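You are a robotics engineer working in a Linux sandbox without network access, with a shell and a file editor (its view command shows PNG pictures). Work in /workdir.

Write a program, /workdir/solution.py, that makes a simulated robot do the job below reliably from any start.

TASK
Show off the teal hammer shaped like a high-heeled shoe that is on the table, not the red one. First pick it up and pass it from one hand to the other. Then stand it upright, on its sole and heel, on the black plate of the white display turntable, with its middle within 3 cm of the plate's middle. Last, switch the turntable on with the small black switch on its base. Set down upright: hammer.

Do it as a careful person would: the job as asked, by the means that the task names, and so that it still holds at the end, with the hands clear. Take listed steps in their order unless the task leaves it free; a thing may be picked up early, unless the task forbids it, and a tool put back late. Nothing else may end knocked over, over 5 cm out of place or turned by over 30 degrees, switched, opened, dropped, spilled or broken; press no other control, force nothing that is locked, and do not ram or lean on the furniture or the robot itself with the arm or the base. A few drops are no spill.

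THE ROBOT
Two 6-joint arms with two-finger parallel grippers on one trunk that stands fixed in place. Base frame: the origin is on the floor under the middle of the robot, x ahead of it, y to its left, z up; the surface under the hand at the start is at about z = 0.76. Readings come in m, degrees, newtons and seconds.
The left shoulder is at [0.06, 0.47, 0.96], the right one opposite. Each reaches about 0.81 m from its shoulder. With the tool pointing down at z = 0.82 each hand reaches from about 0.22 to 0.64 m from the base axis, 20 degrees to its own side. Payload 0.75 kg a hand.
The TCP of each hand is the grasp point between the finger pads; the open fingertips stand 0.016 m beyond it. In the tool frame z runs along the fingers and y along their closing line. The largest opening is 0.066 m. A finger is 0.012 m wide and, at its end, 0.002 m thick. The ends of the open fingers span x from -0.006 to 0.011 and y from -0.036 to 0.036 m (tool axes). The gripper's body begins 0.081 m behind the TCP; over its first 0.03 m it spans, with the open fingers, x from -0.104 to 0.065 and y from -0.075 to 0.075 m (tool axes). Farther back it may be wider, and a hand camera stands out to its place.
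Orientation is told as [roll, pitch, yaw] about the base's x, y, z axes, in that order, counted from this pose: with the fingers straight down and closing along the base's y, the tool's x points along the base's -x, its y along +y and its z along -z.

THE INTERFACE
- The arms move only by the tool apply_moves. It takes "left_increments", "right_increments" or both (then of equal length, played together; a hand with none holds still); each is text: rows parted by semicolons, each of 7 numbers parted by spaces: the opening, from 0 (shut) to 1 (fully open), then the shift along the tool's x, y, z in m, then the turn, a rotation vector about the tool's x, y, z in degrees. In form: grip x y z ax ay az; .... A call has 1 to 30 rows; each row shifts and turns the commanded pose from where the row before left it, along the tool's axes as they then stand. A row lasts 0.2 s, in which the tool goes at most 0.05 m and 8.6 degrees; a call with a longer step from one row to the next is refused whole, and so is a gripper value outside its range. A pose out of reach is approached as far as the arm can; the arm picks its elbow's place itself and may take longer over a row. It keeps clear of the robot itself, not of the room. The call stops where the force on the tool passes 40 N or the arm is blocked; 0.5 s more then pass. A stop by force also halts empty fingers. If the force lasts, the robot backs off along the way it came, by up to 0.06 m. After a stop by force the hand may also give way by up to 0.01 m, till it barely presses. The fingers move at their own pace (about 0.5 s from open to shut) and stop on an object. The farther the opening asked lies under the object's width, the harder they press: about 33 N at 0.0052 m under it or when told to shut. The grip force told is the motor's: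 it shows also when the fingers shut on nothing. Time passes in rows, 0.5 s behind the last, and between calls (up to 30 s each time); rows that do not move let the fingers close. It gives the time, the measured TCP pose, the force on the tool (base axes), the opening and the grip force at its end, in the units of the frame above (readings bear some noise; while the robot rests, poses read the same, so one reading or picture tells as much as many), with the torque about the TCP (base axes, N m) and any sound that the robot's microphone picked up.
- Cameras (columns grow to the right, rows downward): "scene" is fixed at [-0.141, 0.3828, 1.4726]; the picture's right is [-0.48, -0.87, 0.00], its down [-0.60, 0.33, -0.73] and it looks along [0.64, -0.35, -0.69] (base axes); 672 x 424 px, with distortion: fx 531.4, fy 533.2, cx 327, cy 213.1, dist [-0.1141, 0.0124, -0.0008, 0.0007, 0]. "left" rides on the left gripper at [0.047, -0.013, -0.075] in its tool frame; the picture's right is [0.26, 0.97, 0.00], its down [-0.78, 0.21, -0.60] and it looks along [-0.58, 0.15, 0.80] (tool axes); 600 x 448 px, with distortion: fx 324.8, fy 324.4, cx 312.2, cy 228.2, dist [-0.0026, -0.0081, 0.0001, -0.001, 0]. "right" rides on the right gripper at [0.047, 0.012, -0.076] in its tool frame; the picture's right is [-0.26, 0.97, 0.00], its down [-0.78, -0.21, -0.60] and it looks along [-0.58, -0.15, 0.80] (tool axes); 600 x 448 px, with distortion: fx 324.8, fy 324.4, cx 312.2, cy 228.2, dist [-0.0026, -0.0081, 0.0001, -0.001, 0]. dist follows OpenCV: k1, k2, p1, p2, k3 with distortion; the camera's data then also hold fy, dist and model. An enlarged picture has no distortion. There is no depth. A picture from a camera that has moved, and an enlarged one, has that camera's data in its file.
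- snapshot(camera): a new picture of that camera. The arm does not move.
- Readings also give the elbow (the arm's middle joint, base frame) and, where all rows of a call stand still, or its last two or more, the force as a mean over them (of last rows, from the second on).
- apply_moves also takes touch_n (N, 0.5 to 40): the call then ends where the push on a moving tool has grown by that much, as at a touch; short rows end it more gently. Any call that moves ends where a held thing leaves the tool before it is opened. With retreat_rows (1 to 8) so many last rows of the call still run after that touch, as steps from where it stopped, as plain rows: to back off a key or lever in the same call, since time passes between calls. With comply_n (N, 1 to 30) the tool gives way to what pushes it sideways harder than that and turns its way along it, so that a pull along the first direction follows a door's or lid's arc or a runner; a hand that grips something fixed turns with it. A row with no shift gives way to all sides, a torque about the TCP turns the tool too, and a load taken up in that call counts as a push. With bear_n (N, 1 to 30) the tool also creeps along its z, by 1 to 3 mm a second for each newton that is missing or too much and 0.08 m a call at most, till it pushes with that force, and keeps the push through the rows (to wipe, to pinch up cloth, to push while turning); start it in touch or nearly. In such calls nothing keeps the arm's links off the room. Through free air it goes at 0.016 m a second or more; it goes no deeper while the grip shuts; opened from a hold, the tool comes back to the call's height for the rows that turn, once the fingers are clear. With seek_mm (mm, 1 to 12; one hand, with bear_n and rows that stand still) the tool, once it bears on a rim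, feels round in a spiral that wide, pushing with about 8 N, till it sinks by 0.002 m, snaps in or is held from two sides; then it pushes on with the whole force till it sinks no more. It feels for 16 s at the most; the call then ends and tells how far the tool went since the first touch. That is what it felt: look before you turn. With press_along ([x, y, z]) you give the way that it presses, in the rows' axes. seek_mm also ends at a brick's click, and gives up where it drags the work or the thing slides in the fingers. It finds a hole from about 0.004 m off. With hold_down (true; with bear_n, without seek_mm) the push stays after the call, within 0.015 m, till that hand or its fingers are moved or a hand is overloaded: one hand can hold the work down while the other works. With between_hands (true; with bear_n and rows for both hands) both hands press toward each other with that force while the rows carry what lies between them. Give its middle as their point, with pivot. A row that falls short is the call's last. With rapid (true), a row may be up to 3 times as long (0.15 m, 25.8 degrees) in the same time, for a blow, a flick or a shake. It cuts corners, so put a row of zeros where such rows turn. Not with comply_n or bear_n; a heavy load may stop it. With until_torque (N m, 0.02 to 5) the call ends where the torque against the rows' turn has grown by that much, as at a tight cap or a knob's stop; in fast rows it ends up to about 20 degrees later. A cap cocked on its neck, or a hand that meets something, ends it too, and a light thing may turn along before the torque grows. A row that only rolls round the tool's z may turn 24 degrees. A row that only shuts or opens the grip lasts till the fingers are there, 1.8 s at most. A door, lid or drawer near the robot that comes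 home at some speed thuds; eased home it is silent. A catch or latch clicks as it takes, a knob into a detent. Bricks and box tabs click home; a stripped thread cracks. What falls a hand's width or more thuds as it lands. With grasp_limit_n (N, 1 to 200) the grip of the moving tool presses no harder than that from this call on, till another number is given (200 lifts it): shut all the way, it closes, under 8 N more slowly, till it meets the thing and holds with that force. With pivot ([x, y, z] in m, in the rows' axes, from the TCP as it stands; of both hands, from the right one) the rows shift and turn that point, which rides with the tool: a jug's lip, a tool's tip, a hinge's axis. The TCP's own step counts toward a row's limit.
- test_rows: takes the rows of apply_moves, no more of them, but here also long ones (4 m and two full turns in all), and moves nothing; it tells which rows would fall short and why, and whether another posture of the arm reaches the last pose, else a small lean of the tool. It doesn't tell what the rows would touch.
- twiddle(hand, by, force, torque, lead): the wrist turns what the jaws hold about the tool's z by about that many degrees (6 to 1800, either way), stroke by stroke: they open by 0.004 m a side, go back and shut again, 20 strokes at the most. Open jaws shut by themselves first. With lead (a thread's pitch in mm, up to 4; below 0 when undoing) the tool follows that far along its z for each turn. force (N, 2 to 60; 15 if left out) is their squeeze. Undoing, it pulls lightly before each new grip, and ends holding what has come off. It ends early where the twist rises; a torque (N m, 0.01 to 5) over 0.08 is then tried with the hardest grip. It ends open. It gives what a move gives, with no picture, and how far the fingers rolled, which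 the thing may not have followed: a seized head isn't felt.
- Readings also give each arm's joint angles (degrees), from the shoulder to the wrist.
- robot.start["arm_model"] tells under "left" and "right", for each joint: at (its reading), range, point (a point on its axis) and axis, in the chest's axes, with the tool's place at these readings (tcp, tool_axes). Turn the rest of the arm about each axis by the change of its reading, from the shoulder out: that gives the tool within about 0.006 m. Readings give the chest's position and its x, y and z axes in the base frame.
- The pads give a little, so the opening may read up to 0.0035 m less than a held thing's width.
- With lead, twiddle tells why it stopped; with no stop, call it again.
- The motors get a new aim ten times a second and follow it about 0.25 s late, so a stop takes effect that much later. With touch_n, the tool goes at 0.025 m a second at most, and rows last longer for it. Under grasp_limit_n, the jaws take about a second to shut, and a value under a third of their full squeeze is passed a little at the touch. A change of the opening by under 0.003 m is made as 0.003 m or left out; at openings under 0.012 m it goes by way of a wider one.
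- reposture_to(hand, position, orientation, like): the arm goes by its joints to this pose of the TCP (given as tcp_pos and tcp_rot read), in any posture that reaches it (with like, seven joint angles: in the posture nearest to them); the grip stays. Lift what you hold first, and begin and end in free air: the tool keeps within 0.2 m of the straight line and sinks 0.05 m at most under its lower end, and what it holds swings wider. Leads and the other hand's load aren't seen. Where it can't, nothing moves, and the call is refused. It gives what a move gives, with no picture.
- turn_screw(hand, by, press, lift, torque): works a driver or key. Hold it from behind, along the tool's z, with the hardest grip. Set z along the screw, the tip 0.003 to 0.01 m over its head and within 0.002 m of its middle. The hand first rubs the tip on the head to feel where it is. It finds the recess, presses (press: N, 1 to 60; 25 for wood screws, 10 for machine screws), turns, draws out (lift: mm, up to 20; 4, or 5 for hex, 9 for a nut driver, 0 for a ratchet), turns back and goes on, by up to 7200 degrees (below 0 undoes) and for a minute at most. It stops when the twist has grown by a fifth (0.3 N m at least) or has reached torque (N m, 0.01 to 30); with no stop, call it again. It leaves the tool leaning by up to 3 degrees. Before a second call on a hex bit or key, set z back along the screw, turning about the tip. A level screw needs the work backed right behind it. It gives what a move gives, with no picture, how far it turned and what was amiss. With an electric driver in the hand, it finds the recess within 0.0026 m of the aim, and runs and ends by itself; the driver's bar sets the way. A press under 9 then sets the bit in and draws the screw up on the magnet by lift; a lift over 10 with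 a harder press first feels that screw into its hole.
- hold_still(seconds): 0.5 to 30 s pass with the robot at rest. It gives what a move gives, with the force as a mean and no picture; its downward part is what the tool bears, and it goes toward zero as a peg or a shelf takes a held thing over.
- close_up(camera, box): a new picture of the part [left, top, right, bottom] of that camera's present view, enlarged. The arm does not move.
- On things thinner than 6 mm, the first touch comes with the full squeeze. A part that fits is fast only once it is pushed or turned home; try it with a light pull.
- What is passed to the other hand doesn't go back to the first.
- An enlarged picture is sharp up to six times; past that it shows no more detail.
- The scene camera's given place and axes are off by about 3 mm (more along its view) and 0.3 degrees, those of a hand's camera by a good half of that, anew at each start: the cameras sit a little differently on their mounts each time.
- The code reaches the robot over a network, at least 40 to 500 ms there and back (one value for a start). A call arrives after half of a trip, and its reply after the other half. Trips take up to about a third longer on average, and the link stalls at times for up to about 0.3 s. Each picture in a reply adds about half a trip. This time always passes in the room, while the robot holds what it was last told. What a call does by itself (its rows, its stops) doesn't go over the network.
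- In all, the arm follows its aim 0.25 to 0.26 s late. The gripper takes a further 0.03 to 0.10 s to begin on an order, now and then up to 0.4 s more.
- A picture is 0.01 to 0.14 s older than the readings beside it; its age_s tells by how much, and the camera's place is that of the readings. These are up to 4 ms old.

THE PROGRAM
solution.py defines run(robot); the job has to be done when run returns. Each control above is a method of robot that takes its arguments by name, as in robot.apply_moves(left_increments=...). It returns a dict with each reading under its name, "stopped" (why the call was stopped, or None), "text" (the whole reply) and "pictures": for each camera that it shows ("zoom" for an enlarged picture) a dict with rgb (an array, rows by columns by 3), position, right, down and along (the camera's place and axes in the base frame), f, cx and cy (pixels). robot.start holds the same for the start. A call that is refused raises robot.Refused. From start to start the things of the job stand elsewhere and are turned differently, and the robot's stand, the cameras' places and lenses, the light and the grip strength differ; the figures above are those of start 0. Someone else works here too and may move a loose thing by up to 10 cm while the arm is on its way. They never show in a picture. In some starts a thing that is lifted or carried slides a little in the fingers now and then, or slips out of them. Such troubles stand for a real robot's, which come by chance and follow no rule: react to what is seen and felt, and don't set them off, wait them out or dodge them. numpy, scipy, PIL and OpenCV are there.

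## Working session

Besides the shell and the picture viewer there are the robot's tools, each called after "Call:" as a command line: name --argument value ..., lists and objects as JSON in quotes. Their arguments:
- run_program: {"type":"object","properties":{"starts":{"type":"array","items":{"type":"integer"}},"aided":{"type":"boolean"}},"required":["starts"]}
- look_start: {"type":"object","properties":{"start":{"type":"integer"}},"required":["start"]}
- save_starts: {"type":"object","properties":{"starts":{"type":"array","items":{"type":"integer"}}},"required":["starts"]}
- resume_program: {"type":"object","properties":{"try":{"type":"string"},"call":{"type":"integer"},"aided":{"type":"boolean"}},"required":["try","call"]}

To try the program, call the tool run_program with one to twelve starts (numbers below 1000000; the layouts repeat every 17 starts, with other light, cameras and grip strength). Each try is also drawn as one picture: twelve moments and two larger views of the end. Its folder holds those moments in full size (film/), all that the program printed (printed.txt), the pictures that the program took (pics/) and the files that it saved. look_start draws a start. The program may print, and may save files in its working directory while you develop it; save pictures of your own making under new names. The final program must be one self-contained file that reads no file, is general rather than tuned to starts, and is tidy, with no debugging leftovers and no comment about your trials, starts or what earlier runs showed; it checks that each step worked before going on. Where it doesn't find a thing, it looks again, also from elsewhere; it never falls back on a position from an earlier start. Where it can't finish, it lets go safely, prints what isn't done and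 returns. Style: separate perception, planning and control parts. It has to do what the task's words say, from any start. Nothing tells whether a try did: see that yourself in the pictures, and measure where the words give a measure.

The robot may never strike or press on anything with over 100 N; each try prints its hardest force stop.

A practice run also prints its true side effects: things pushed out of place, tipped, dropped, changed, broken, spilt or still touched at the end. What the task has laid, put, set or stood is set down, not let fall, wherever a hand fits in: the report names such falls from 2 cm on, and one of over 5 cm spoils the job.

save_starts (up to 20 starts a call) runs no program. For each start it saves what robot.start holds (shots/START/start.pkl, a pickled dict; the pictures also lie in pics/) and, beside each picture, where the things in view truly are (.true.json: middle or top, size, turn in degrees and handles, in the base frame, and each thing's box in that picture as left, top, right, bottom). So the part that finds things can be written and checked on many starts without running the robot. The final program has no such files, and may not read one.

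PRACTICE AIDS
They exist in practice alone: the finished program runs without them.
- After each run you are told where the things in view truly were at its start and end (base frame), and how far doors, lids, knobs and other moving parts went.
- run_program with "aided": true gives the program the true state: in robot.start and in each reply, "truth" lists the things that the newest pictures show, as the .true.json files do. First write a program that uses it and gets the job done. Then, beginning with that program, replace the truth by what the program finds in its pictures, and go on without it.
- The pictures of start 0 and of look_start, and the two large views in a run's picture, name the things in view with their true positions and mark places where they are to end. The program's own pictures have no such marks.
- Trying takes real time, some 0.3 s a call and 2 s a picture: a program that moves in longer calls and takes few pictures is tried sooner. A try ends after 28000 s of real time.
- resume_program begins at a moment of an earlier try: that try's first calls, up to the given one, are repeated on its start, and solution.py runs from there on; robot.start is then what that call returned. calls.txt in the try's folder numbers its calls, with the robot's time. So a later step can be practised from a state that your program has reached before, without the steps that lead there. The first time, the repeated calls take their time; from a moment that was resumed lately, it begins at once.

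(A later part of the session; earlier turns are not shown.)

View /workdir/dev/scenes0.png

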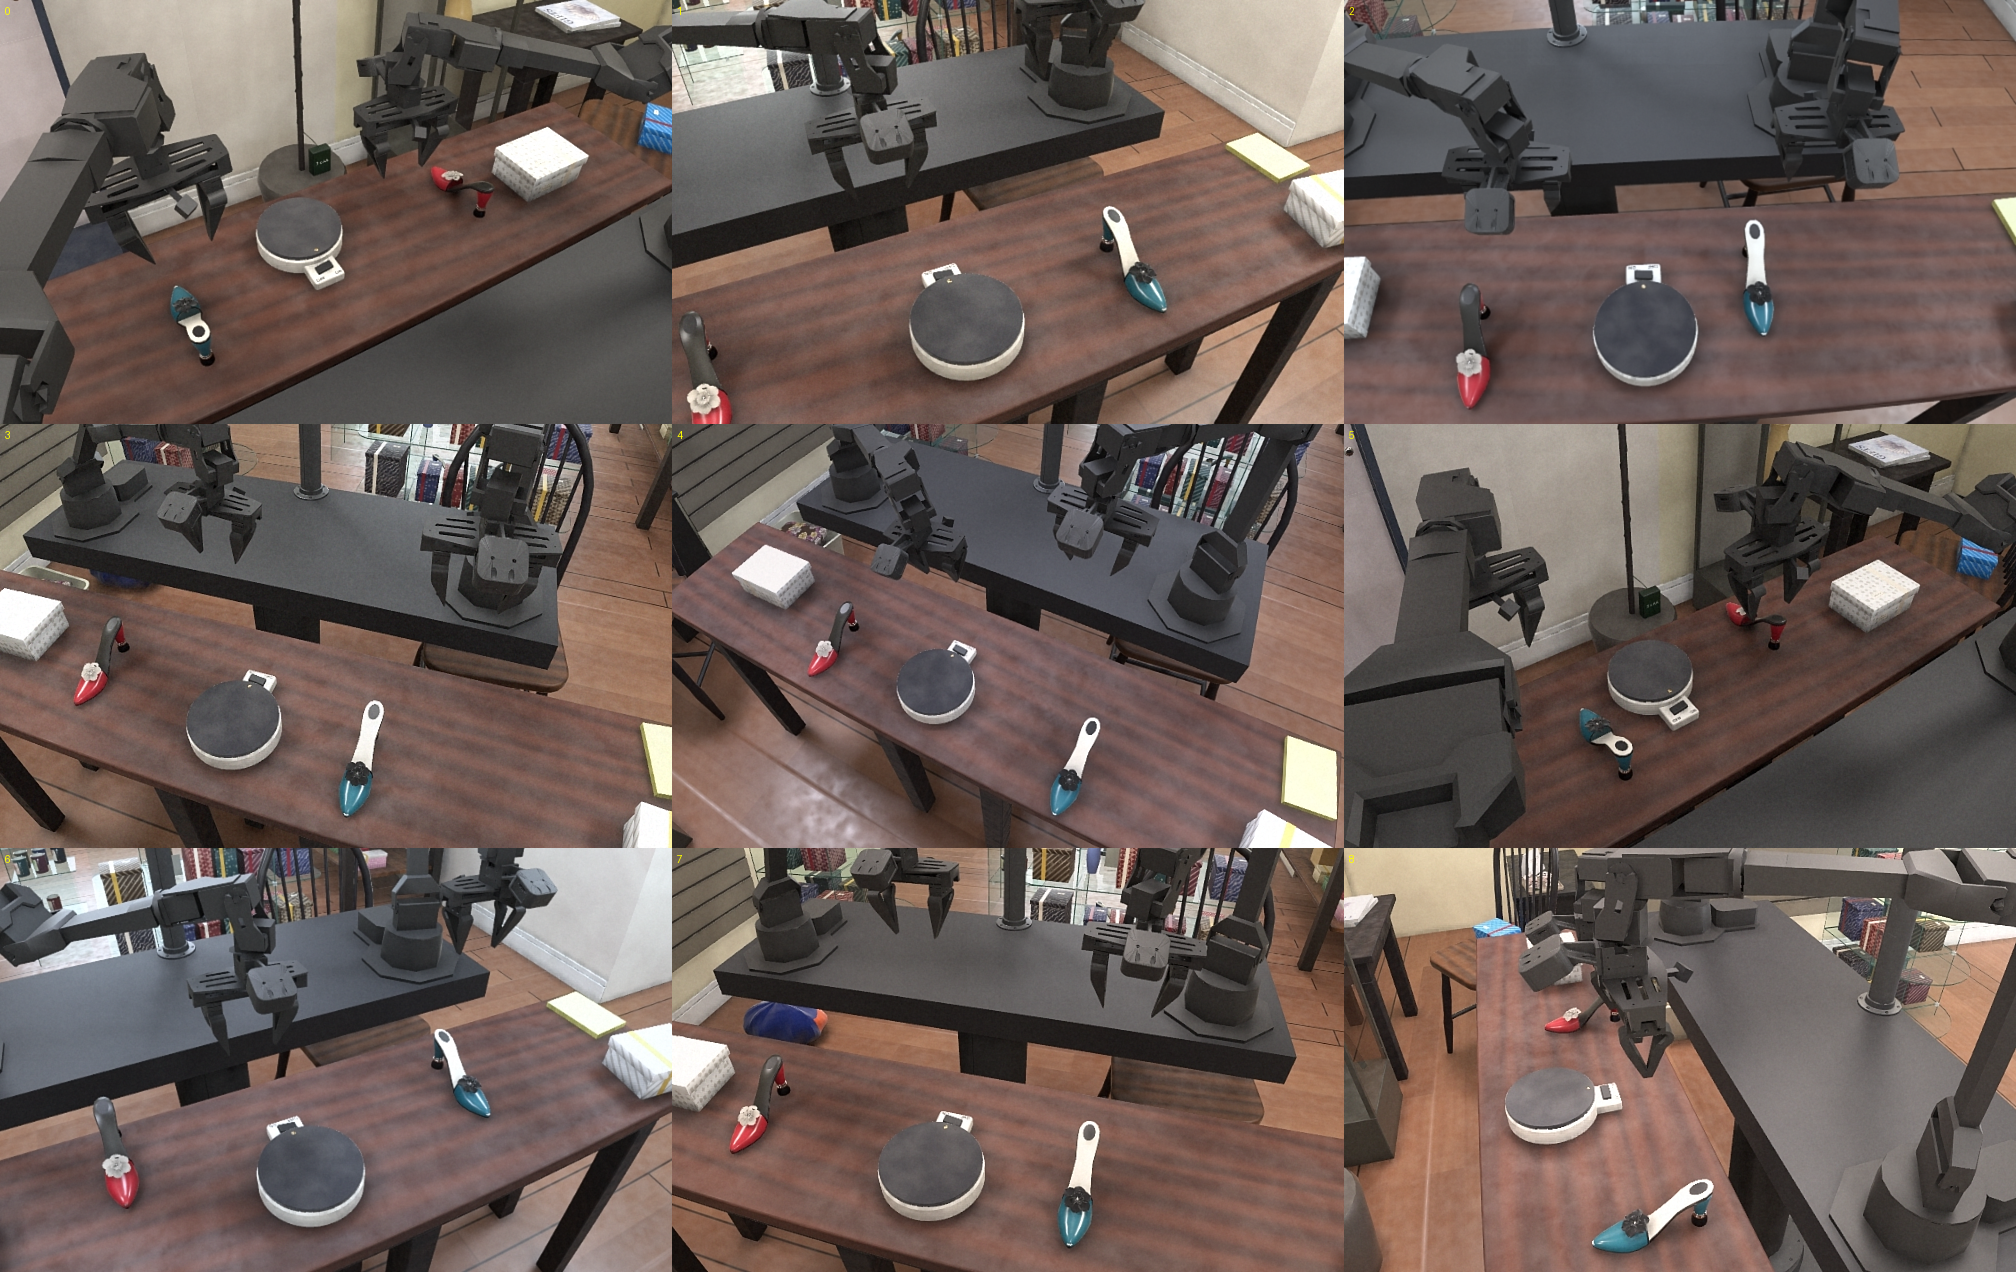

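View /workdir/dev/scenes1.png

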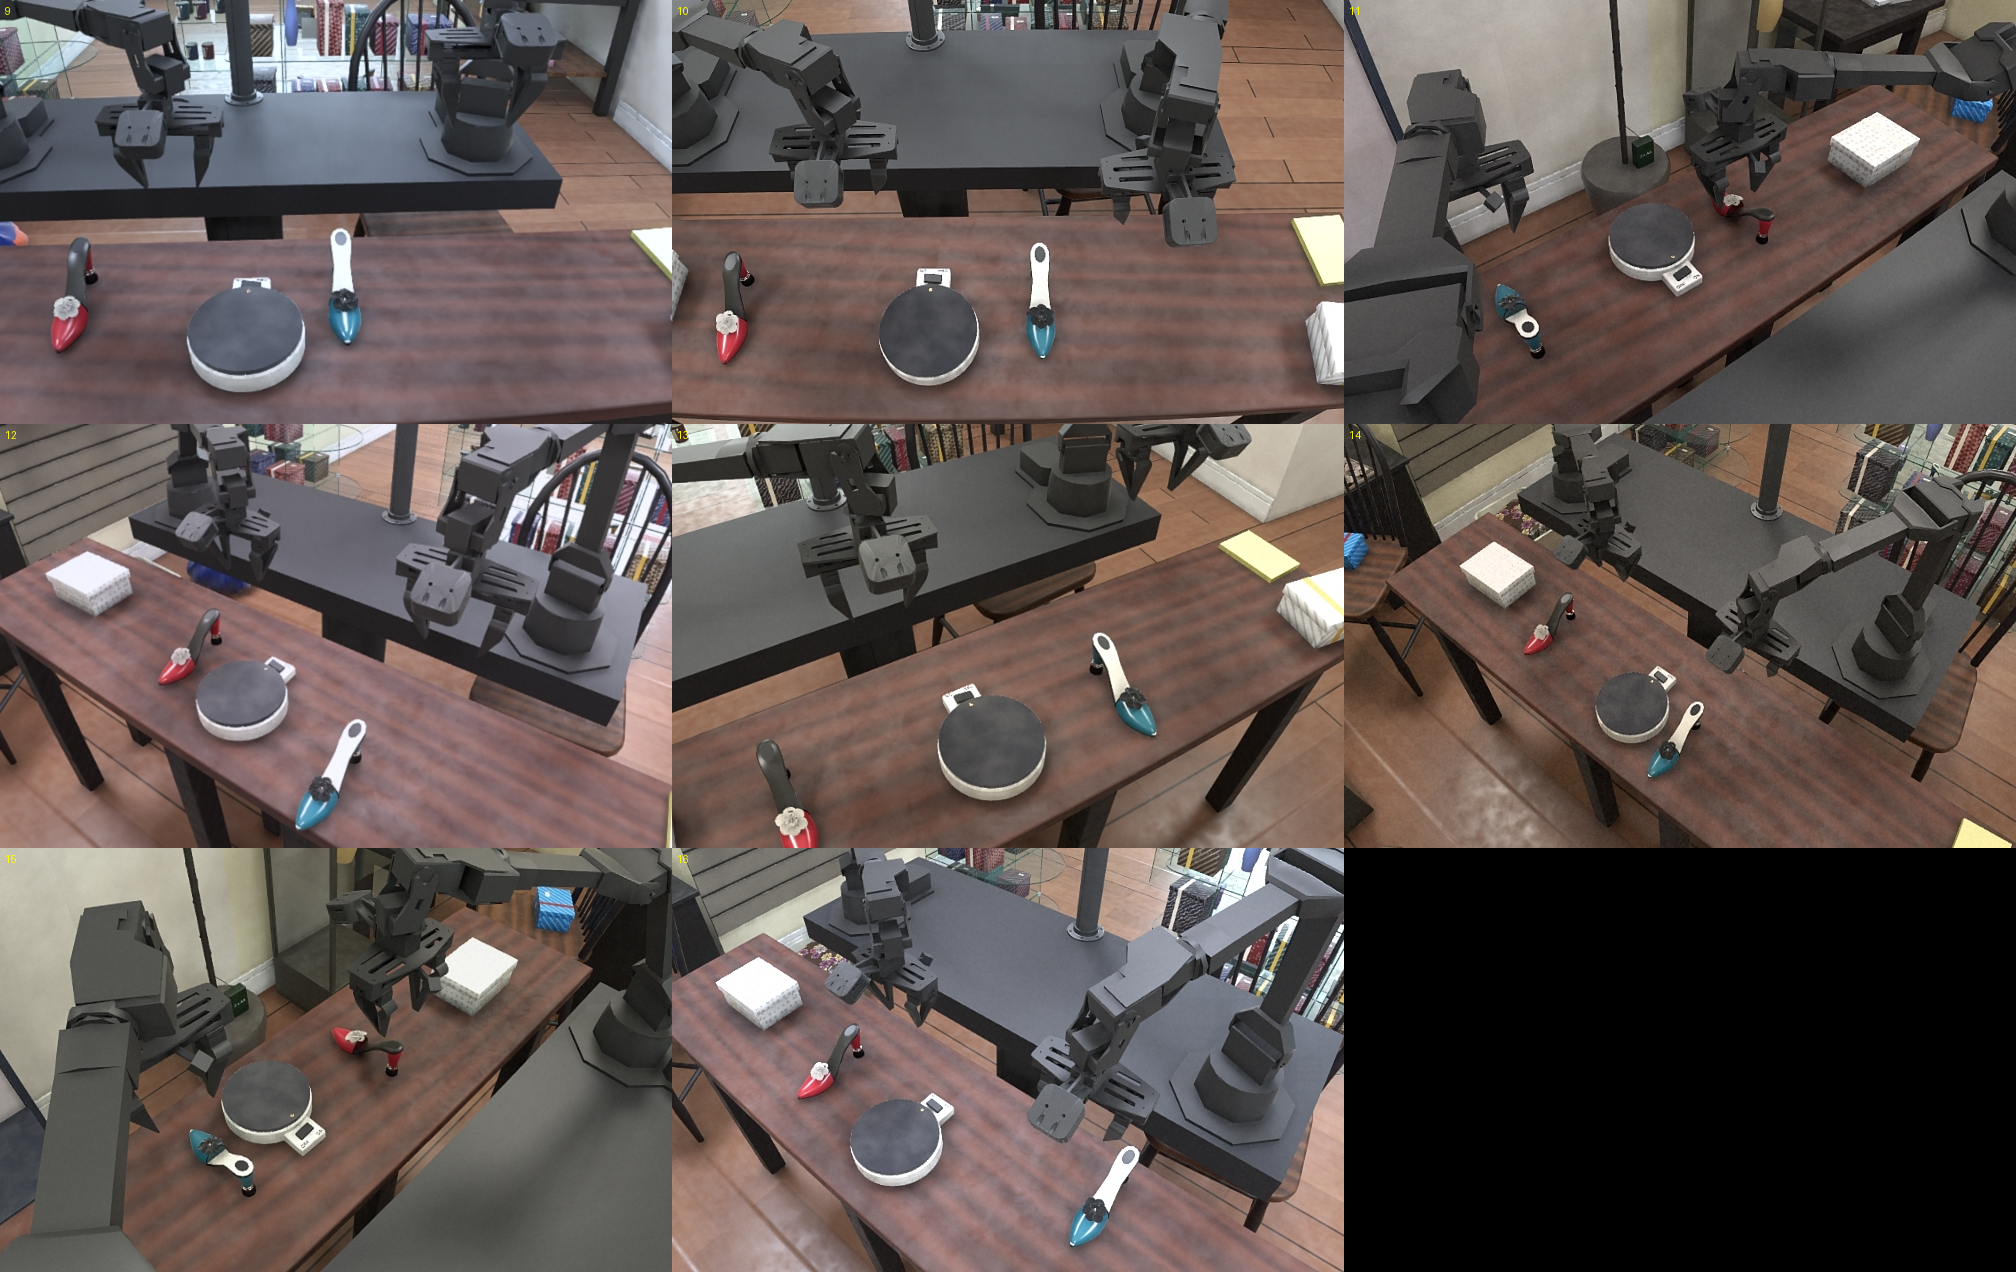

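```bash
cd /workdir; python3 -c "
from PIL import Image, ImageDraw
import pickle, numpy as np
np.set_printoptions(precision=3,suppress=True)
W=Image.new('RGB',(600*3,448*3))
for j,i in enumerate([1,2,3,4,8,9,12,14,16]):
    s=pickle.load(open(f'shots/{i}/start.pkl','rb'))
    im=Image.fromarray(s['pictures']['left']['rgb']); ImageDraw.Draw(im).text((5,5),str(i),fill='yellow')
    W.paste(im,(600*(j%3),448*(j//3)))
W.save(f'dev/left.png')
for i in range(17):
    s=pickle.load(open(f'shots/{i}/start.pkl','rb'))
    p=s['pictures']
    print(i,s['left_tcp_pos'],s['left_tcp_rot'],s['right_tcp_pos'],s['right_tcp_rot'],s['chest position'],p['scene']['position'],p['scene']['f'],p['left']['f'],p['left']['rgb'].shape,p['scene']['rgb'].shape)
    from scipy.spatial.transform import Rotation as Rot
    for h in ('left','right'):
        R=Rot.from_euler('xyz',s[h+'_tcp_rot'],degrees=True).as_matrix()@np.diag([-1,1,-1])
        print('    ',h,R.T@(p[h]['position']-s[h+'_tcp_pos']),R.T@p[h]['along'],R.T@p[h]['right'],s['arm_model'][h]['point'][1])
"
```

```text
0 [0.2946, 0.3347, 1.0495] [0.1, 0.4, -0.1] [0.3533, -0.0181, 0.9808] [-0.7, 0.4, 0.2] [-0.0, -0.0002, 0.96] [-0.141  0.383  1.473] 531.4 324.8 (448, 600, 3) (424, 672, 3)
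     left [ 0.049 -0.013 -0.075] [-0.576  0.152  0.803] [0.258 0.966 0.003] [0.06, 0.47, 0.0]
     right [ 0.047  0.013 -0.075] [-0.577 -0.155  0.802] [-0.255  0.967  0.003] [0.06, -0.47, 0.0]
1 [0.3306, 0.2567, 1.0628] [0.4, 0.5, 0.0] [0.353, -0.0188, 0.9555] [-0.7, 0.5, 0.1] [0.0001, 0.0, 0.96] [ 0.904 -0.104  1.365] 531.4 324.8 (448, 600, 3) (424, 672, 3)
     left [ 0.048 -0.011 -0.076] [-0.578  0.154  0.802] [ 0.256  0.967 -0.001] [0.06, 0.47, 0.0]
     right [ 0.046  0.013 -0.074] [-0.577 -0.153  0.802] [-0.257  0.966 -0.   ] [0.06, -0.47, 0.0]
2 [0.3618, 0.3871, 1.0039] [0.1, 0.5, -0.1] [0.3536, 0.0006, 0.9559] [-0.7, 0.4, 0.1] [-0.0, -0.0, 0.9598] [0.775 0.165 1.503] 506.8 324.8 (448, 600, 3) (424, 672, 3)
     left [ 0.048 -0.014 -0.076] [-0.577  0.152  0.802] [0.256 0.967 0.   ] [0.06, 0.47, 0.0]
     right [ 0.048  0.013 -0.074] [-0.577 -0.154  0.802] [-0.257  0.967  0.001] [0.06, -0.47, 0.0]
3 [0.3888, 0.4258, 1.0667] [0.1, 0.6, -0.1] [0.2889, 0.0181, 0.9969] [-0.7, 0.4, 0.1] [0.0, 0.0001, 0.9602] [0.882 0.397 1.461] 499.6 324.8 (448, 600, 3) (424, 672, 3)
     left [ 0.046 -0.011 -0.076] [-0.576  0.152  0.803] [0.256 0.967 0.   ] [0.06, 0.47, 0.0]
     right [ 0.046  0.012 -0.074] [-0.576 -0.153  0.803] [-0.256  0.967  0.001] [0.06, -0.47, 0.0]
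4 [0.3164, 0.2736, 1.0821] [0.3, 0.4, -0.1] [0.3543, 0.0056, 0.9564] [-0.9, 0.3, 0.0] [0.0001, 0.0, 0.9599] [0.822 0.381 1.533] 437.8 324.8 (448, 600, 3) (424, 672, 3)
     left [ 0.045 -0.013 -0.076] [-0.577  0.154  0.802] [ 0.257  0.966 -0.001] [0.06, 0.47, 0.0]
     right [ 0.048  0.012 -0.074] [-0.577 -0.151  0.803] [-0.254  0.967 -0.001] [0.06, -0.47, 0.0]
5 [0.3827, 0.3624, 1.0569] [0.1, 0.6, -0.1] [0.2897, 0.0056, 1.035] [-0.7, 0.3, 0.1] [0.0001, -0.0002, 0.9599] [-0.119  0.44   1.483] 531.4 324.8 (448, 600, 3) (424, 672, 3)
     left [ 0.048 -0.011 -0.075] [-0.577  0.154  0.802] [ 0.258  0.966 -0.   ] [0.06, 0.47, 0.0]
     right [ 0.046  0.013 -0.075] [-0.576 -0.152  0.803] [-0.255  0.967 -0.001] [0.06, -0.47, 0.0]
6 [0.3395, 0.401, 1.0173] [0.1, 0.3, -0.1] [0.3533, 0.0115, 0.9552] [-0.7, 0.6, 0.2] [0.0, -0.0, 0.96] [ 0.891 -0.116  1.363] 498.8 324.8 (448, 600, 3) (424, 672, 3)
     left [ 0.048 -0.014 -0.076] [-0.576  0.153  0.803] [ 0.257  0.967 -0.   ] [0.06, 0.47, 0.0]
     right [ 0.048  0.013 -0.075] [-0.577 -0.154  0.802] [-0.257  0.966  0.   ] [0.06, -0.47, 0.0]
7 [0.3482, 0.295, 1.0004] [0.4, 0.5, -0.1] [0.2843, -0.0565, 1.0428] [-0.5, 0.4, 0.2] [-0.0001, -0.0, 0.9601] [0.947 0.268 1.379] 506.1 324.8 (448, 600, 3) (424, 672, 3)
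     left [ 0.046 -0.014 -0.076] [-0.579  0.152  0.801] [0.255 0.967 0.001] [0.06, 0.47, 0.0]
     right [ 0.048  0.012 -0.075] [-0.578 -0.154  0.802] [-0.258  0.966  0.   ] [0.06, -0.47, 0.0]
8 [0.3656, 0.2844, 1.0411] [0.4, 0.5, -0.2] [0.3533, 0.0022, 0.9554] [-0.8, 0.5, 0.0] [0.0001, -0.0, 0.9601] [0.475 0.754 1.394] 531.4 324.8 (448, 600, 3) (424, 672, 3)
     left [ 0.047 -0.014 -0.075] [-0.577  0.153  0.803] [0.256 0.967 0.   ] [0.06, 0.47, 0.0]
     right [ 0.048  0.012 -0.075] [-0.578 -0.151  0.802] [-0.255  0.967 -0.002] [0.06, -0.47, 0.0]
9 [0.3943, 0.3469, 1.0597] [0.2, 0.6, 0.0] [0.3516, -0.037, 0.9567] [-0.7, 0.4, 0.1] [-0.0, -0.0001, 0.9598] [0.968 0.129 1.322] 531.4 324.8 (448, 600, 3) (424, 672, 3)
     left [ 0.046 -0.014 -0.076] [-0.578  0.155  0.801] [ 0.258  0.966 -0.001] [0.06, 0.47, 0.0]
     right [ 0.048  0.013 -0.075] [-0.578 -0.151  0.802] [-0.255  0.967 -0.002] [0.06, -0.47, 0.0]
10 [0.4063, 0.3541, 1.0067] [0.2, 0.6, 0.0] [0.3515, -0.04, 1.0045] [-0.7, 0.5, 0.0] [-0.0001, -0.0001, 0.96] [0.784 0.157 1.538] 513.6 324.8 (448, 600, 3) (424, 672, 3)
     left [ 0.047 -0.014 -0.075] [-0.577  0.151  0.803] [0.254 0.967 0.001] [0.06, 0.47, 0.0]
     right [ 0.048  0.013 -0.074] [-0.578 -0.154  0.802] [-0.256  0.967  0.   ] [0.06, -0.47, 0.0]
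11 [0.4305, 0.3221, 1.0202] [0.2, 0.6, -0.1] [0.3525, -0.0285, 0.9566] [-0.7, 0.4, 0.1] [0.0001, -0.0001, 0.96] [-0.069  0.389  1.515] 531.4 324.8 (448, 600, 3) (424, 672, 3)
     left [ 0.046 -0.011 -0.076] [-0.576  0.153  0.803] [0.257 0.967 0.   ] [0.06, 0.47, 0.0]
     right [ 0.047  0.012 -0.074] [-0.576 -0.153  0.803] [-0.256  0.967  0.001] [0.06, -0.47, 0.0]
12 [0.4238, 0.3743, 1.0311] [0.2, 0.7, -0.1] [0.353, -0.0168, 0.9571] [-0.6, 0.4, 0.1] [0.0001, -0.0002, 0.9601] [0.895 0.499 1.405] 500.9 324.8 (448, 600, 3) (424, 672, 3)
     left [ 0.049 -0.012 -0.076] [-0.575  0.153  0.803] [ 0.256  0.967 -0.001] [0.06, 0.47, 0.0]
     right [ 0.047  0.013 -0.074] [-0.576 -0.153  0.803] [-0.256  0.967  0.001] [0.06, -0.47, 0.0]
13 [0.3666, 0.3632, 1.0629] [0.1, 0.5, -0.1] [0.3514, -0.0443, 1.0022] [-0.6, 0.4, 0.0] [0.0001, -0.0, 0.96] [ 0.832 -0.135  1.43 ] 522.1 324.8 (448, 600, 3) (424, 672, 3)
     left [ 0.049 -0.011 -0.075] [-0.576  0.153  0.803] [ 0.256  0.967 -0.001] [0.06, 0.47, 0.0]
     right [ 0.046  0.013 -0.074] [-0.577 -0.154  0.802] [-0.256  0.967  0.001] [0.06, -0.47, 0.0]
14 [0.3444, 0.2949, 0.9867] [0.3, 0.6, -0.1] [0.3518, -0.0399, 1.0144] [-0.8, 0.5, 0.0] [0.0002, -0.0, 0.96] [0.875 0.53  1.769] 531.4 324.8 (448, 600, 3) (424, 672, 3)
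     left [ 0.049 -0.013 -0.075] [-0.577  0.152  0.803] [0.256 0.967 0.   ] [0.06, 0.47, 0.0]
     right [ 0.047  0.013 -0.074] [-0.575 -0.152  0.804] [-0.256  0.967 -0.001] [0.06, -0.47, 0.0]
15 [0.3375, 0.2471, 1.0878] [0.4, 0.5, -0.1] [0.2865, -0.0447, 1.0481] [-0.6, 0.3, 0.0] [0.0001, 0.0001, 0.9599] [-0.006  0.383  1.517] 531.4 324.8 (448, 600, 3) (424, 672, 3)
     left [ 0.046 -0.013 -0.076] [-0.575  0.152  0.804] [0.256 0.967 0.001] [0.06, 0.47, 0.0]
     right [ 0.048  0.012 -0.074] [-0.574 -0.154  0.804] [-0.256  0.967  0.002] [0.06, -0.47, 0.0]
16 [0.372, 0.3378, 0.9811] [0.2, 0.5, -0.1] [0.3532, -0.0234, 0.9559] [-0.8, 0.4, 0.1] [-0.0001, 0.0, 0.9601] [0.738 0.492 1.512] 506.6 324.8 (448, 600, 3) (424, 672, 3)
     left [ 0.046 -0.011 -0.075] [-0.577  0.154  0.802] [ 0.254  0.967 -0.003] [0.06, 0.47, 0.0]
     right [ 0.047  0.011 -0.074] [-0.576 -0.151  0.803] [-0.258  0.966 -0.003] [0.06, -0.47, 0.0]
```

View /workdir/dev/left.png

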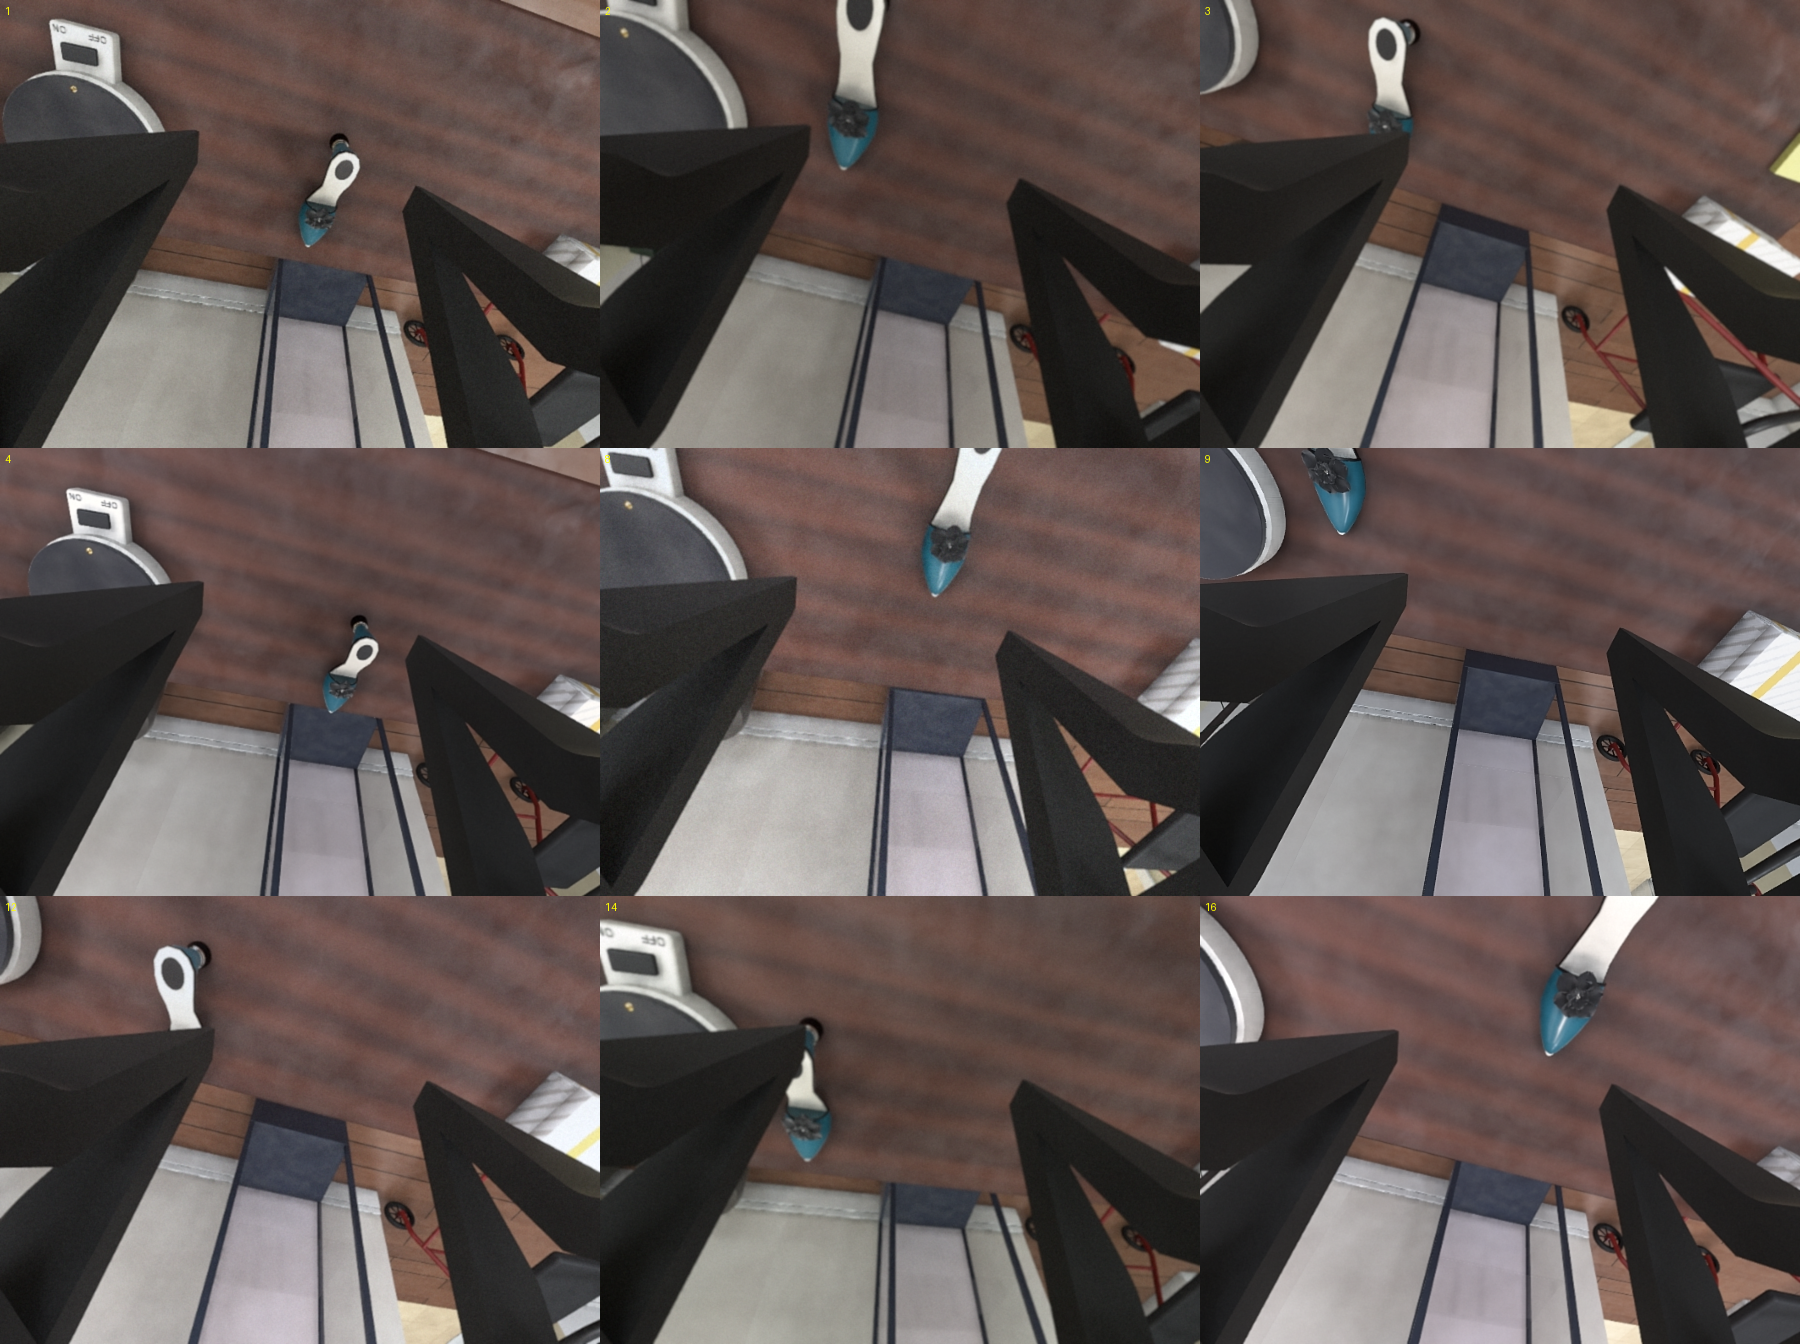

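```bash
cd /workdir; cat > solution.py <<'EOF'
import pickle, numpy as np
def run(robot):
    tr = robot.start['truth']
    print(type(tr), tr)
    things = tr if isinstance(tr, list) else tr.get('things', tr)
    p = robot.start['pictures']['scene']
    out = {}
    def proj(X):
        d = np.array(X) - p['position']
        x, y = d@p['right']/(d@p['along']), d@p['down']/(d@p['along'])
        r2 = x*x+y*y; k = 1+p['dist'][0]*r2+p['dist'][1]*r2*r2
        return p['cx']+p['f']*x*k, p['cy']+p['fy']*y*k
    for t in things:
        n = t['name']
        if n == 'shoe hammer' and t['centre'][1] > 0: w = 110
        elif n == 'turntable switch': w = 45
        elif n == 'display turntable': w = 110
        else: continue
        if n in out: continue
        u, v = proj(t['centre'])
        h = w*424/672
        r = robot.close_up(camera='scene', box=[int(u-w), int(v-h), int(u+w), int(v+h)])
        print(r['text'])
        out[n] = (t, r['pictures']['zoom'])
        print({k: (v if k != 'rgb' else v.shape) for k, v in r['pictures']['zoom'].items()})
    pickle.dump(out, open('zooms.pkl', 'wb'))
EOF
```

```text
(no output)
```

Call:
run_program --starts '[8]' --aided true

```text
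start 8: the program crashed; ended at 0 s after 1 calls; force stops 0; side effects: none; picture: runs/002_start8/film.png
truly, at the start (base frame, m): shoe hammer middle [0.369, 0.334, 0.798], turned 0.0 degrees; turntable top top [0.47, 0.05, 0.801], turned 180.0 degrees; turntable switch middle [0.375, 0.051, 0.784], turned to -10.0 degrees (shut -10.0, open 10.0); turntable plate middle [0.47, 0.05, 0.797], turned to 0.0 degrees (shut 0.0, open 360.0); display turntable middle [0.45, 0.05, 0.776], turned 180.0 degrees; shoe hammer middle [0.372, -0.21, 0.798], turned 0.0 degrees
truly, at the end (base frame, m): shoe hammer middle [0.369, 0.334, 0.798], turned 0.0 degrees; turntable top top [0.47, 0.05, 0.801], turned 180.0 degrees; turntable switch middle [0.375, 0.051, 0.784], turned to -10.0 degrees (shut -10.0, open 10.0); turntable plate middle [0.47, 0.05, 0.797], turned to 0.0 degrees (shut 0.0, open 360.0); display turntable middle [0.45, 0.05, 0.776], turned 180.0 degrees; shoe hammer middle [0.372, -0.21, 0.798], turned 0.0 degrees
truly, parts that move: turntable switch turns from -10 (shut) to 10 (open) degrees: -10 at the start, -10 to -10 on the way, -10 at the end; turntable plate turns from 0 (shut) to 360 (open) degrees: 0 at the start, 0 to 0 on the way, 0 at the end
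<class 'list'> [{'name': 'shoe hammer', 'centre': [0.369, 0.334, 0.798], 'size': [0.168, 0.047, 0.076], 'yaw': 0.0, 'tilt': 0, 'foot_top_z': [0.76, 0.836]}, {'name': 'turntable top', 'top': [0.47, 0.05, 0.801], 'size': [0.12, 0.12], 'yaw': 180.0}, {'name': 'turntable switch', 'centre': [0.375, 0.051, 0.784], 'moves': 'turns', 'axis': [1.0, 0.0, 0.0], 'pivot': [0.375, 0.05, 0.781], 'now': -10.0, 'shut_open': [-10.0, 10.0]}, {'name': 'turntable plate', 'centre': [0.47, 0.05, 0.797], 'moves': 'turns', 'axis': [0.0, 0.0, 1.0], 'pivot': [0.47, 0.05, 0.794], 'now': 0.0, 'shut_open': [0.0, 360.0]}, {'name': 'display turntable', 'centre': [0.45, 0.05, 0.776], 'size': [0.196, 0.156, 0.032], 'yaw': 180.0, 'tilt': 0, 'foot_top_z': [0.76, 0.792]}, {'name': 'shoe hammer', 'centre': [0.372, -0.21, 0.798], 'size': [0.168, 0.047, 0.076], 'yaw': 0.0, 'tilt': 0, 'foot_top_z': [0.76, 0.836]}]
Traceback (most recent call last):
  File "solution.py", line 22, in run
    r = robot.close_up(camera='scene', box=[int(u-w), int(v-h), int(u+w), int(v+h)])
Refused: 440 is not a number from 0 to 424
```

```bash
cd /workdir; python3 - <<'EOF'
s=open('solution.py').read()
s=s.replace("        r = robot.close_up","        u = min(max(u,w),672-w); v = min(max(v,h),424-h)\n        r = robot.close_up").replace("    print(type(tr), tr)\n","").replace("        print(r['text'])\n","")
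s=s.replace("        print({k: (v if k != 'rgb' else v.shape) for k, v in r['pictures']['zoom'].items()})\n","    print({k: (v if k != 'rgb' else v.shape) for k, v in r['pictures']['zoom'].items()}, r['text'], r.keys())\n")
open('solution.py','w').write(s)
EOF
```

```text
(no output)
```

Call:
run_program --starts '[8,0,10,15,6,16]' --aided true

```text
start 8: the program ran to its end; ended at 1 s after 3 calls; force stops 0; side effects: none; picture: runs/003_start8/film.png
truly, at the start (base frame, m): shoe hammer middle [0.369, 0.334, 0.798], turned 0.0 degrees; turntable top top [0.47, 0.05, 0.801], turned 180.0 degrees; turntable switch middle [0.375, 0.051, 0.784], turned to -10.0 degrees (shut -10.0, open 10.0); turntable plate middle [0.47, 0.05, 0.797], turned to 0.0 degrees (shut 0.0, open 360.0); display turntable middle [0.45, 0.05, 0.776], turned 180.0 degrees; shoe hammer middle [0.372, -0.21, 0.798], turned 0.0 degrees
truly, at the end (base frame, m): shoe hammer middle [0.369, 0.334, 0.798], turned 0.0 degrees; turntable top top [0.47, 0.05, 0.801], turned 180.0 degrees; turntable switch middle [0.375, 0.051, 0.784], turned to -10.0 degrees (shut -10.0, open 10.0); turntable plate middle [0.47, 0.05, 0.797], turned to 0.0 degrees (shut 0.0, open 360.0); display turntable middle [0.45, 0.05, 0.776], turned 180.0 degrees; shoe hammer middle [0.372, -0.21, 0.798], turned 0.0 degrees
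truly, parts that move: turntable switch turns from -10 (shut) to 10 (open) degrees: -10 at the start, -10 to -10 on the way, -10 at the end; turntable plate turns from 0 (shut) to 360 (open) degrees: 0 at the start, 0 to 0 on the way, 0 at the end
{'position': array([0.475 , 0.7542, 1.3936]), 'right': array([-0.9543,  0.2988,  0.    ]), 'down': array([ 0.1813,  0.5792, -0.7948]), 'along': array([-0.2375, -0.7585, -0.6069]), 'f': 1581.0, 'cx': 666.1, 'cy': 73.9, 'age_s': 0.083, 'rgb': (422, 672, 3)} 2.98 times; it has an f, cx and cy of its own dict_keys(['stopped', 'text', '2.98 times; it has an f, cx and cy of its own', 'truth', 'pictures'])

start 0: the program ran to its end; ended at 2 s after 3 calls; force stops 0; side effects: none; picture: runs/003_start0/film.png
truly, at the start (base frame, m): shoe hammer middle [0.384, 0.336, 0.798], turned 0.0 degrees; turntable top top [0.47, 0.1, 0.801], turned 180.0 degrees; turntable switch middle [0.375, 0.101, 0.784], turned to -10.0 degrees (shut -10.0, open 10.0); turntable plate middle [0.47, 0.1, 0.797], turned to 0.0 degrees (shut 0.0, open 360.0); display turntable middle [0.45, 0.1, 0.776], turned 180.0 degrees; shoe hammer middle [0.435, -0.24, 0.798], turned 0.0 degrees; stock box lid middle [0.4, -0.426, 0.815], turned -89.0 degrees
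truly, at the end (base frame, m): shoe hammer middle [0.384, 0.336, 0.798], turned 0.0 degrees; turntable top top [0.47, 0.1, 0.801], turned 180.0 degrees; turntable switch middle [0.375, 0.101, 0.784], turned to -10.0 degrees (shut -10.0, open 10.0); turntable plate middle [0.47, 0.1, 0.797], turned to 0.0 degrees (shut 0.0, open 360.0); display turntable middle [0.45, 0.1, 0.776], turned 180.0 degrees; shoe hammer middle [0.435, -0.24, 0.798], turned 0.0 degrees; stock box lid middle [0.4, -0.426, 0.815], turned -89.0 degrees
truly, parts that move: turntable switch turns from -10 (shut) to 10 (open) degrees: -10 at the start, -10 to -10 on the way, -10 at the end; turntable plate turns from 0 (shut) to 360 (open) degrees: 0 at the start, 0 to 0 on the way, 0 at the end
{'position': array([-0.141 ,  0.3828,  1.4726]), 'right': array([-0.4844, -0.8749,  0.    ]), 'down': array([-0.6015,  0.333 , -0.7262]), 'along': array([ 0.6353, -0.3517, -0.6875]), 'f': 1607.1, 'cx': 404.0, 'cy': 116.5, 'age_s': 0.046, 'rgb': (422, 672, 3)} 3.02 times; it has an f, cx and cy of its own dict_keys(['stopped', 'text', '3.02 times; it has an f, cx and cy of its own', 'truth', 'pictures'])

start 10: the program ran to its end; ended at 1 s after 3 calls; force stops 0; side effects: none; picture: runs/003_start10/film.png
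truly, at the start (base frame, m): shoe hammer middle [0.424, 0.227, 0.798], turned 0.0 degrees; turntable top top [0.47, 0.05, 0.801], turned 180.0 degrees; turntable switch middle [0.375, 0.051, 0.784], turned to -10.0 degrees (shut -10.0, open 10.0); turntable plate middle [0.47, 0.05, 0.797], turned to 0.0 degrees (shut 0.0, open 360.0); display turntable middle [0.45, 0.05, 0.776], turned 180.0 degrees; shoe hammer middle [0.435, -0.281, 0.798], turned 0.0 degrees; stock box lid middle [0.52, 0.745, 0.815], turned -98.0 degrees
truly, at the end (base frame, m): shoe hammer middle [0.424, 0.227, 0.798], turned 0.0 degrees; turntable top top [0.47, 0.05, 0.801], turned 180.0 degrees; turntable switch middle [0.375, 0.051, 0.784], turned to -10.0 degrees (shut -10.0, open 10.0); turntable plate middle [0.47, 0.05, 0.797], turned to 0.0 degrees (shut 0.0, open 360.0); display turntable middle [0.45, 0.05, 0.776], turned 180.0 degrees; shoe hammer middle [0.435, -0.281, 0.798], turned 0.0 degrees; stock box lid middle [0.52, 0.745, 0.815], turned -98.0 degrees
truly, parts that move: turntable switch turns from -10 (shut) to 10 (open) degrees: -10 at the start, -10 to -10 on the way, -10 at the end; turntable plate turns from 0 (shut) to 360 (open) degrees: 0 at the start, 0 to 0 on the way, 0 at the end
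{'position': array([0.784 , 0.1567, 1.5376]), 'right': array([0.0136, 0.9999, 0.    ]), 'down': array([ 0.8127, -0.0111, -0.5826]), 'along': array([-0.5825,  0.0079, -0.8128]), 'f': 1506.6, 'cx': 548.5, 'cy': -113.9, 'age_s': 0.026, 'rgb': (422, 672, 3)} 2.93 times; it has an f, cx and cy of its own dict_keys(['stopped', 'text', '2.93 times; it has an f, cx and cy of its own', 'truth', 'pictures'])

start 15: the program ran to its end; ended at 0 s after 3 calls; force stops 0; side effects: none; picture: runs/003_start15/film.png
truly, at the start (base frame, m): shoe hammer middle [0.437, 0.18, 0.798], turned 0.0 degrees; turntable top top [0.47, 0.05, 0.801], turned 180.0 degrees; turntable switch middle [0.375, 0.051, 0.784], turned to -10.0 degrees (shut -10.0, open 10.0); shoe hammer middle [0.435, -0.166, 0.798], turned 0.0 degrees; turntable plate middle [0.47, 0.05, 0.797], turned to 0.0 degrees (shut 0.0, open 360.0); display turntable middle [0.45, 0.05, 0.776], turned 180.0 degrees
truly, at the end (base frame, m): shoe hammer middle [0.437, 0.18, 0.798], turned 0.0 degrees; turntable top top [0.47, 0.05, 0.801], turned 180.0 degrees; turntable switch middle [0.375, 0.051, 0.784], turned to -10.0 degrees (shut -10.0, open 10.0); shoe hammer middle [0.435, -0.166, 0.798], turned 0.0 degrees; turntable plate middle [0.47, 0.05, 0.797], turned to 0.0 degrees (shut 0.0, open 360.0); display turntable middle [0.45, 0.05, 0.776], turned 180.0 degrees
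truly, parts that move: turntable switch turns from -10 (shut) to 10 (open) degrees: -10 at the start, -10 to -10 on the way, -10 at the end; turntable plate turns from 0 (shut) to 360 (open) degrees: 0 at the start, 0 to 0 on the way, 0 at the end
{'position': array([-0.0056,  0.3827,  1.517 ]), 'right': array([-0.7163, -0.6978,  0.    ]), 'down': array([-0.5222,  0.5361, -0.6632]), 'along': array([ 0.4628, -0.4751, -0.7484]), 'f': 1599.4, 'cx': 505.3, 'cy': 79.8, 'age_s': 0.098, 'rgb': (422, 672, 3)} 3.01 times; it has an f, cx and cy of its own dict_keys(['stopped', 'text', '3.01 times; it has an f, cx and cy of its own', 'truth', 'pictures'])

start 6: the program ran to its end; ended at 1 s after 3 calls; force stops 0; side effects: none; picture: runs/003_start6/film.png
truly, at the start (base frame, m): shoe hammer middle [0.394, 0.372, 0.798], turned 0.0 degrees; turntable top top [0.47, 0.05, 0.801], turned 180.0 degrees; turntable switch middle [0.375, 0.051, 0.784], turned to -10.0 degrees (shut -10.0, open 10.0); turntable plate middle [0.47, 0.05, 0.797], turned to 0.0 degrees (shut 0.0, open 360.0); display turntable middle [0.45, 0.05, 0.776], turned 180.0 degrees; shoe hammer middle [0.326, -0.21, 0.798], turned 0.0 degrees; stock box lid middle [0.52, 0.745, 0.815], turned -98.0 degrees
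truly, at the end (base frame, m): shoe hammer middle [0.394, 0.372, 0.798], turned 0.0 degrees; turntable top top [0.47, 0.05, 0.801], turned 180.0 degrees; turntable switch middle [0.375, 0.051, 0.784], turned to -10.0 degrees (shut -10.0, open 10.0); turntable plate middle [0.47, 0.05, 0.797], turned to 0.0 degrees (shut 0.0, open 360.0); display turntable middle [0.45, 0.05, 0.776], turned 180.0 degrees; shoe hammer middle [0.326, -0.21, 0.798], turned 0.0 degrees; stock box lid middle [0.52, 0.745, 0.815], turned -98.0 degrees
truly, parts that move: turntable switch turns from -10 (shut) to 10 (open) degrees: -10 at the start, -10 to -10 on the way, -10 at the end; turntable plate turns from 0 (shut) to 360 (open) degrees: 0 at the start, 0 to 0 on the way, 0 at the end
{'position': array([ 0.8911, -0.1161,  1.3625]), 'right': array([0.4181, 0.9084, 0.    ]), 'down': array([ 0.5745, -0.2644, -0.7747]), 'along': array([-0.7037,  0.3239, -0.6324]), 'f': 1486.2, 'cx': 407.0, 'cy': -109.9, 'age_s': 0.111, 'rgb': (422, 672, 3)} 2.98 times; it has an f, cx and cy of its own dict_keys(['stopped', 'text', '2.98 times; it has an f, cx and cy of its own', 'truth', 'pictures'])

start 16: the program ran to its end; ended at 1 s after 3 calls; force stops 0; side effects: none; picture: runs/003_start16/film.png
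truly, at the start (base frame, m): shoe hammer middle [0.347, 0.387, 0.798], turned 0.0 degrees; turntable top top [0.47, 0.05, 0.801], turned 180.0 degrees; turntable switch middle [0.375, 0.051, 0.784], turned to -10.0 degrees (shut -10.0, open 10.0); turntable plate middle [0.47, 0.05, 0.797], turned to 0.0 degrees (shut 0.0, open 360.0); display turntable middle [0.45, 0.05, 0.776], turned 180.0 degrees; shoe hammer middle [0.435, -0.177, 0.798], turned 0.0 degrees
truly, at the end (base frame, m): shoe hammer middle [0.347, 0.387, 0.798], turned 0.0 degrees; turntable top top [0.47, 0.05, 0.801], turned 180.0 degrees; turntable switch middle [0.375, 0.051, 0.784], turned to -10.0 degrees (shut -10.0, open 10.0); turntable plate middle [0.47, 0.05, 0.797], turned to 0.0 degrees (shut 0.0, open 360.0); display turntable middle [0.45, 0.05, 0.776], turned 180.0 degrees; shoe hammer middle [0.435, -0.177, 0.798], turned 0.0 degrees
truly, parts that move: turntable switch turns from -10 (shut) to 10 (open) degrees: -10 at the start, -10 to -10 on the way, -10 at the end; turntable plate turns from 0 (shut) to 360 (open) degrees: 0 at the start, 0 to 0 on the way, 0 at the end
{'position': array([0.7382, 0.4921, 1.5122]), 'right': array([-0.6238,  0.7816,  0.    ]), 'down': array([ 0.5777,  0.461 , -0.6736]), 'along': array([-0.5265, -0.4202, -0.7391]), 'f': 1497.1, 'cx': 625.8, 'cy': -5.6, 'age_s': 0.074, 'rgb': (422, 672, 3)} 2.96 times; it has an f, cx and cy of its own dict_keys(['stopped', 'text', '2.96 times; it has an f, cx and cy of its own', 'truth', 'pictures'])
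```

```bash
cd /workdir; ls runs/003_start8 runs/003_start8/pics; python3 -c "
from PIL import Image
import pickle
W=Image.new('RGB',(672*3,424*3))
for j,i in enumerate([8,0,10,15,6,16]):
    z=pickle.load(open(f'runs/003_start{i}/zooms.pkl','rb'))
    W.paste(Image.fromarray(z['shoe hammer'][1]['rgb']),(672*(j%3),424*(j//3)))
for j,i in enumerate([8,15,16]):
    z=pickle.load(open(f'runs/003_start{i}/zooms.pkl','rb'))
    W.paste(Image.fromarray(z['turntable switch'][1]['rgb']),(672*(j%3),424*2))
W.save('dev/z.png')
"
```

```text
runs/003_start8:
calls.txt
film
film.png
pics
printed.txt
solution.py
zooms.pkl

runs/003_start8/pics:
000_left.json
000_left.png
000_right.json
000_right.png
000_scene.json
000_scene.png
001_zoom.json
001_zoom.png
002_zoom.json
002_zoom.png
003_zoom.json
003_zoom.png
```

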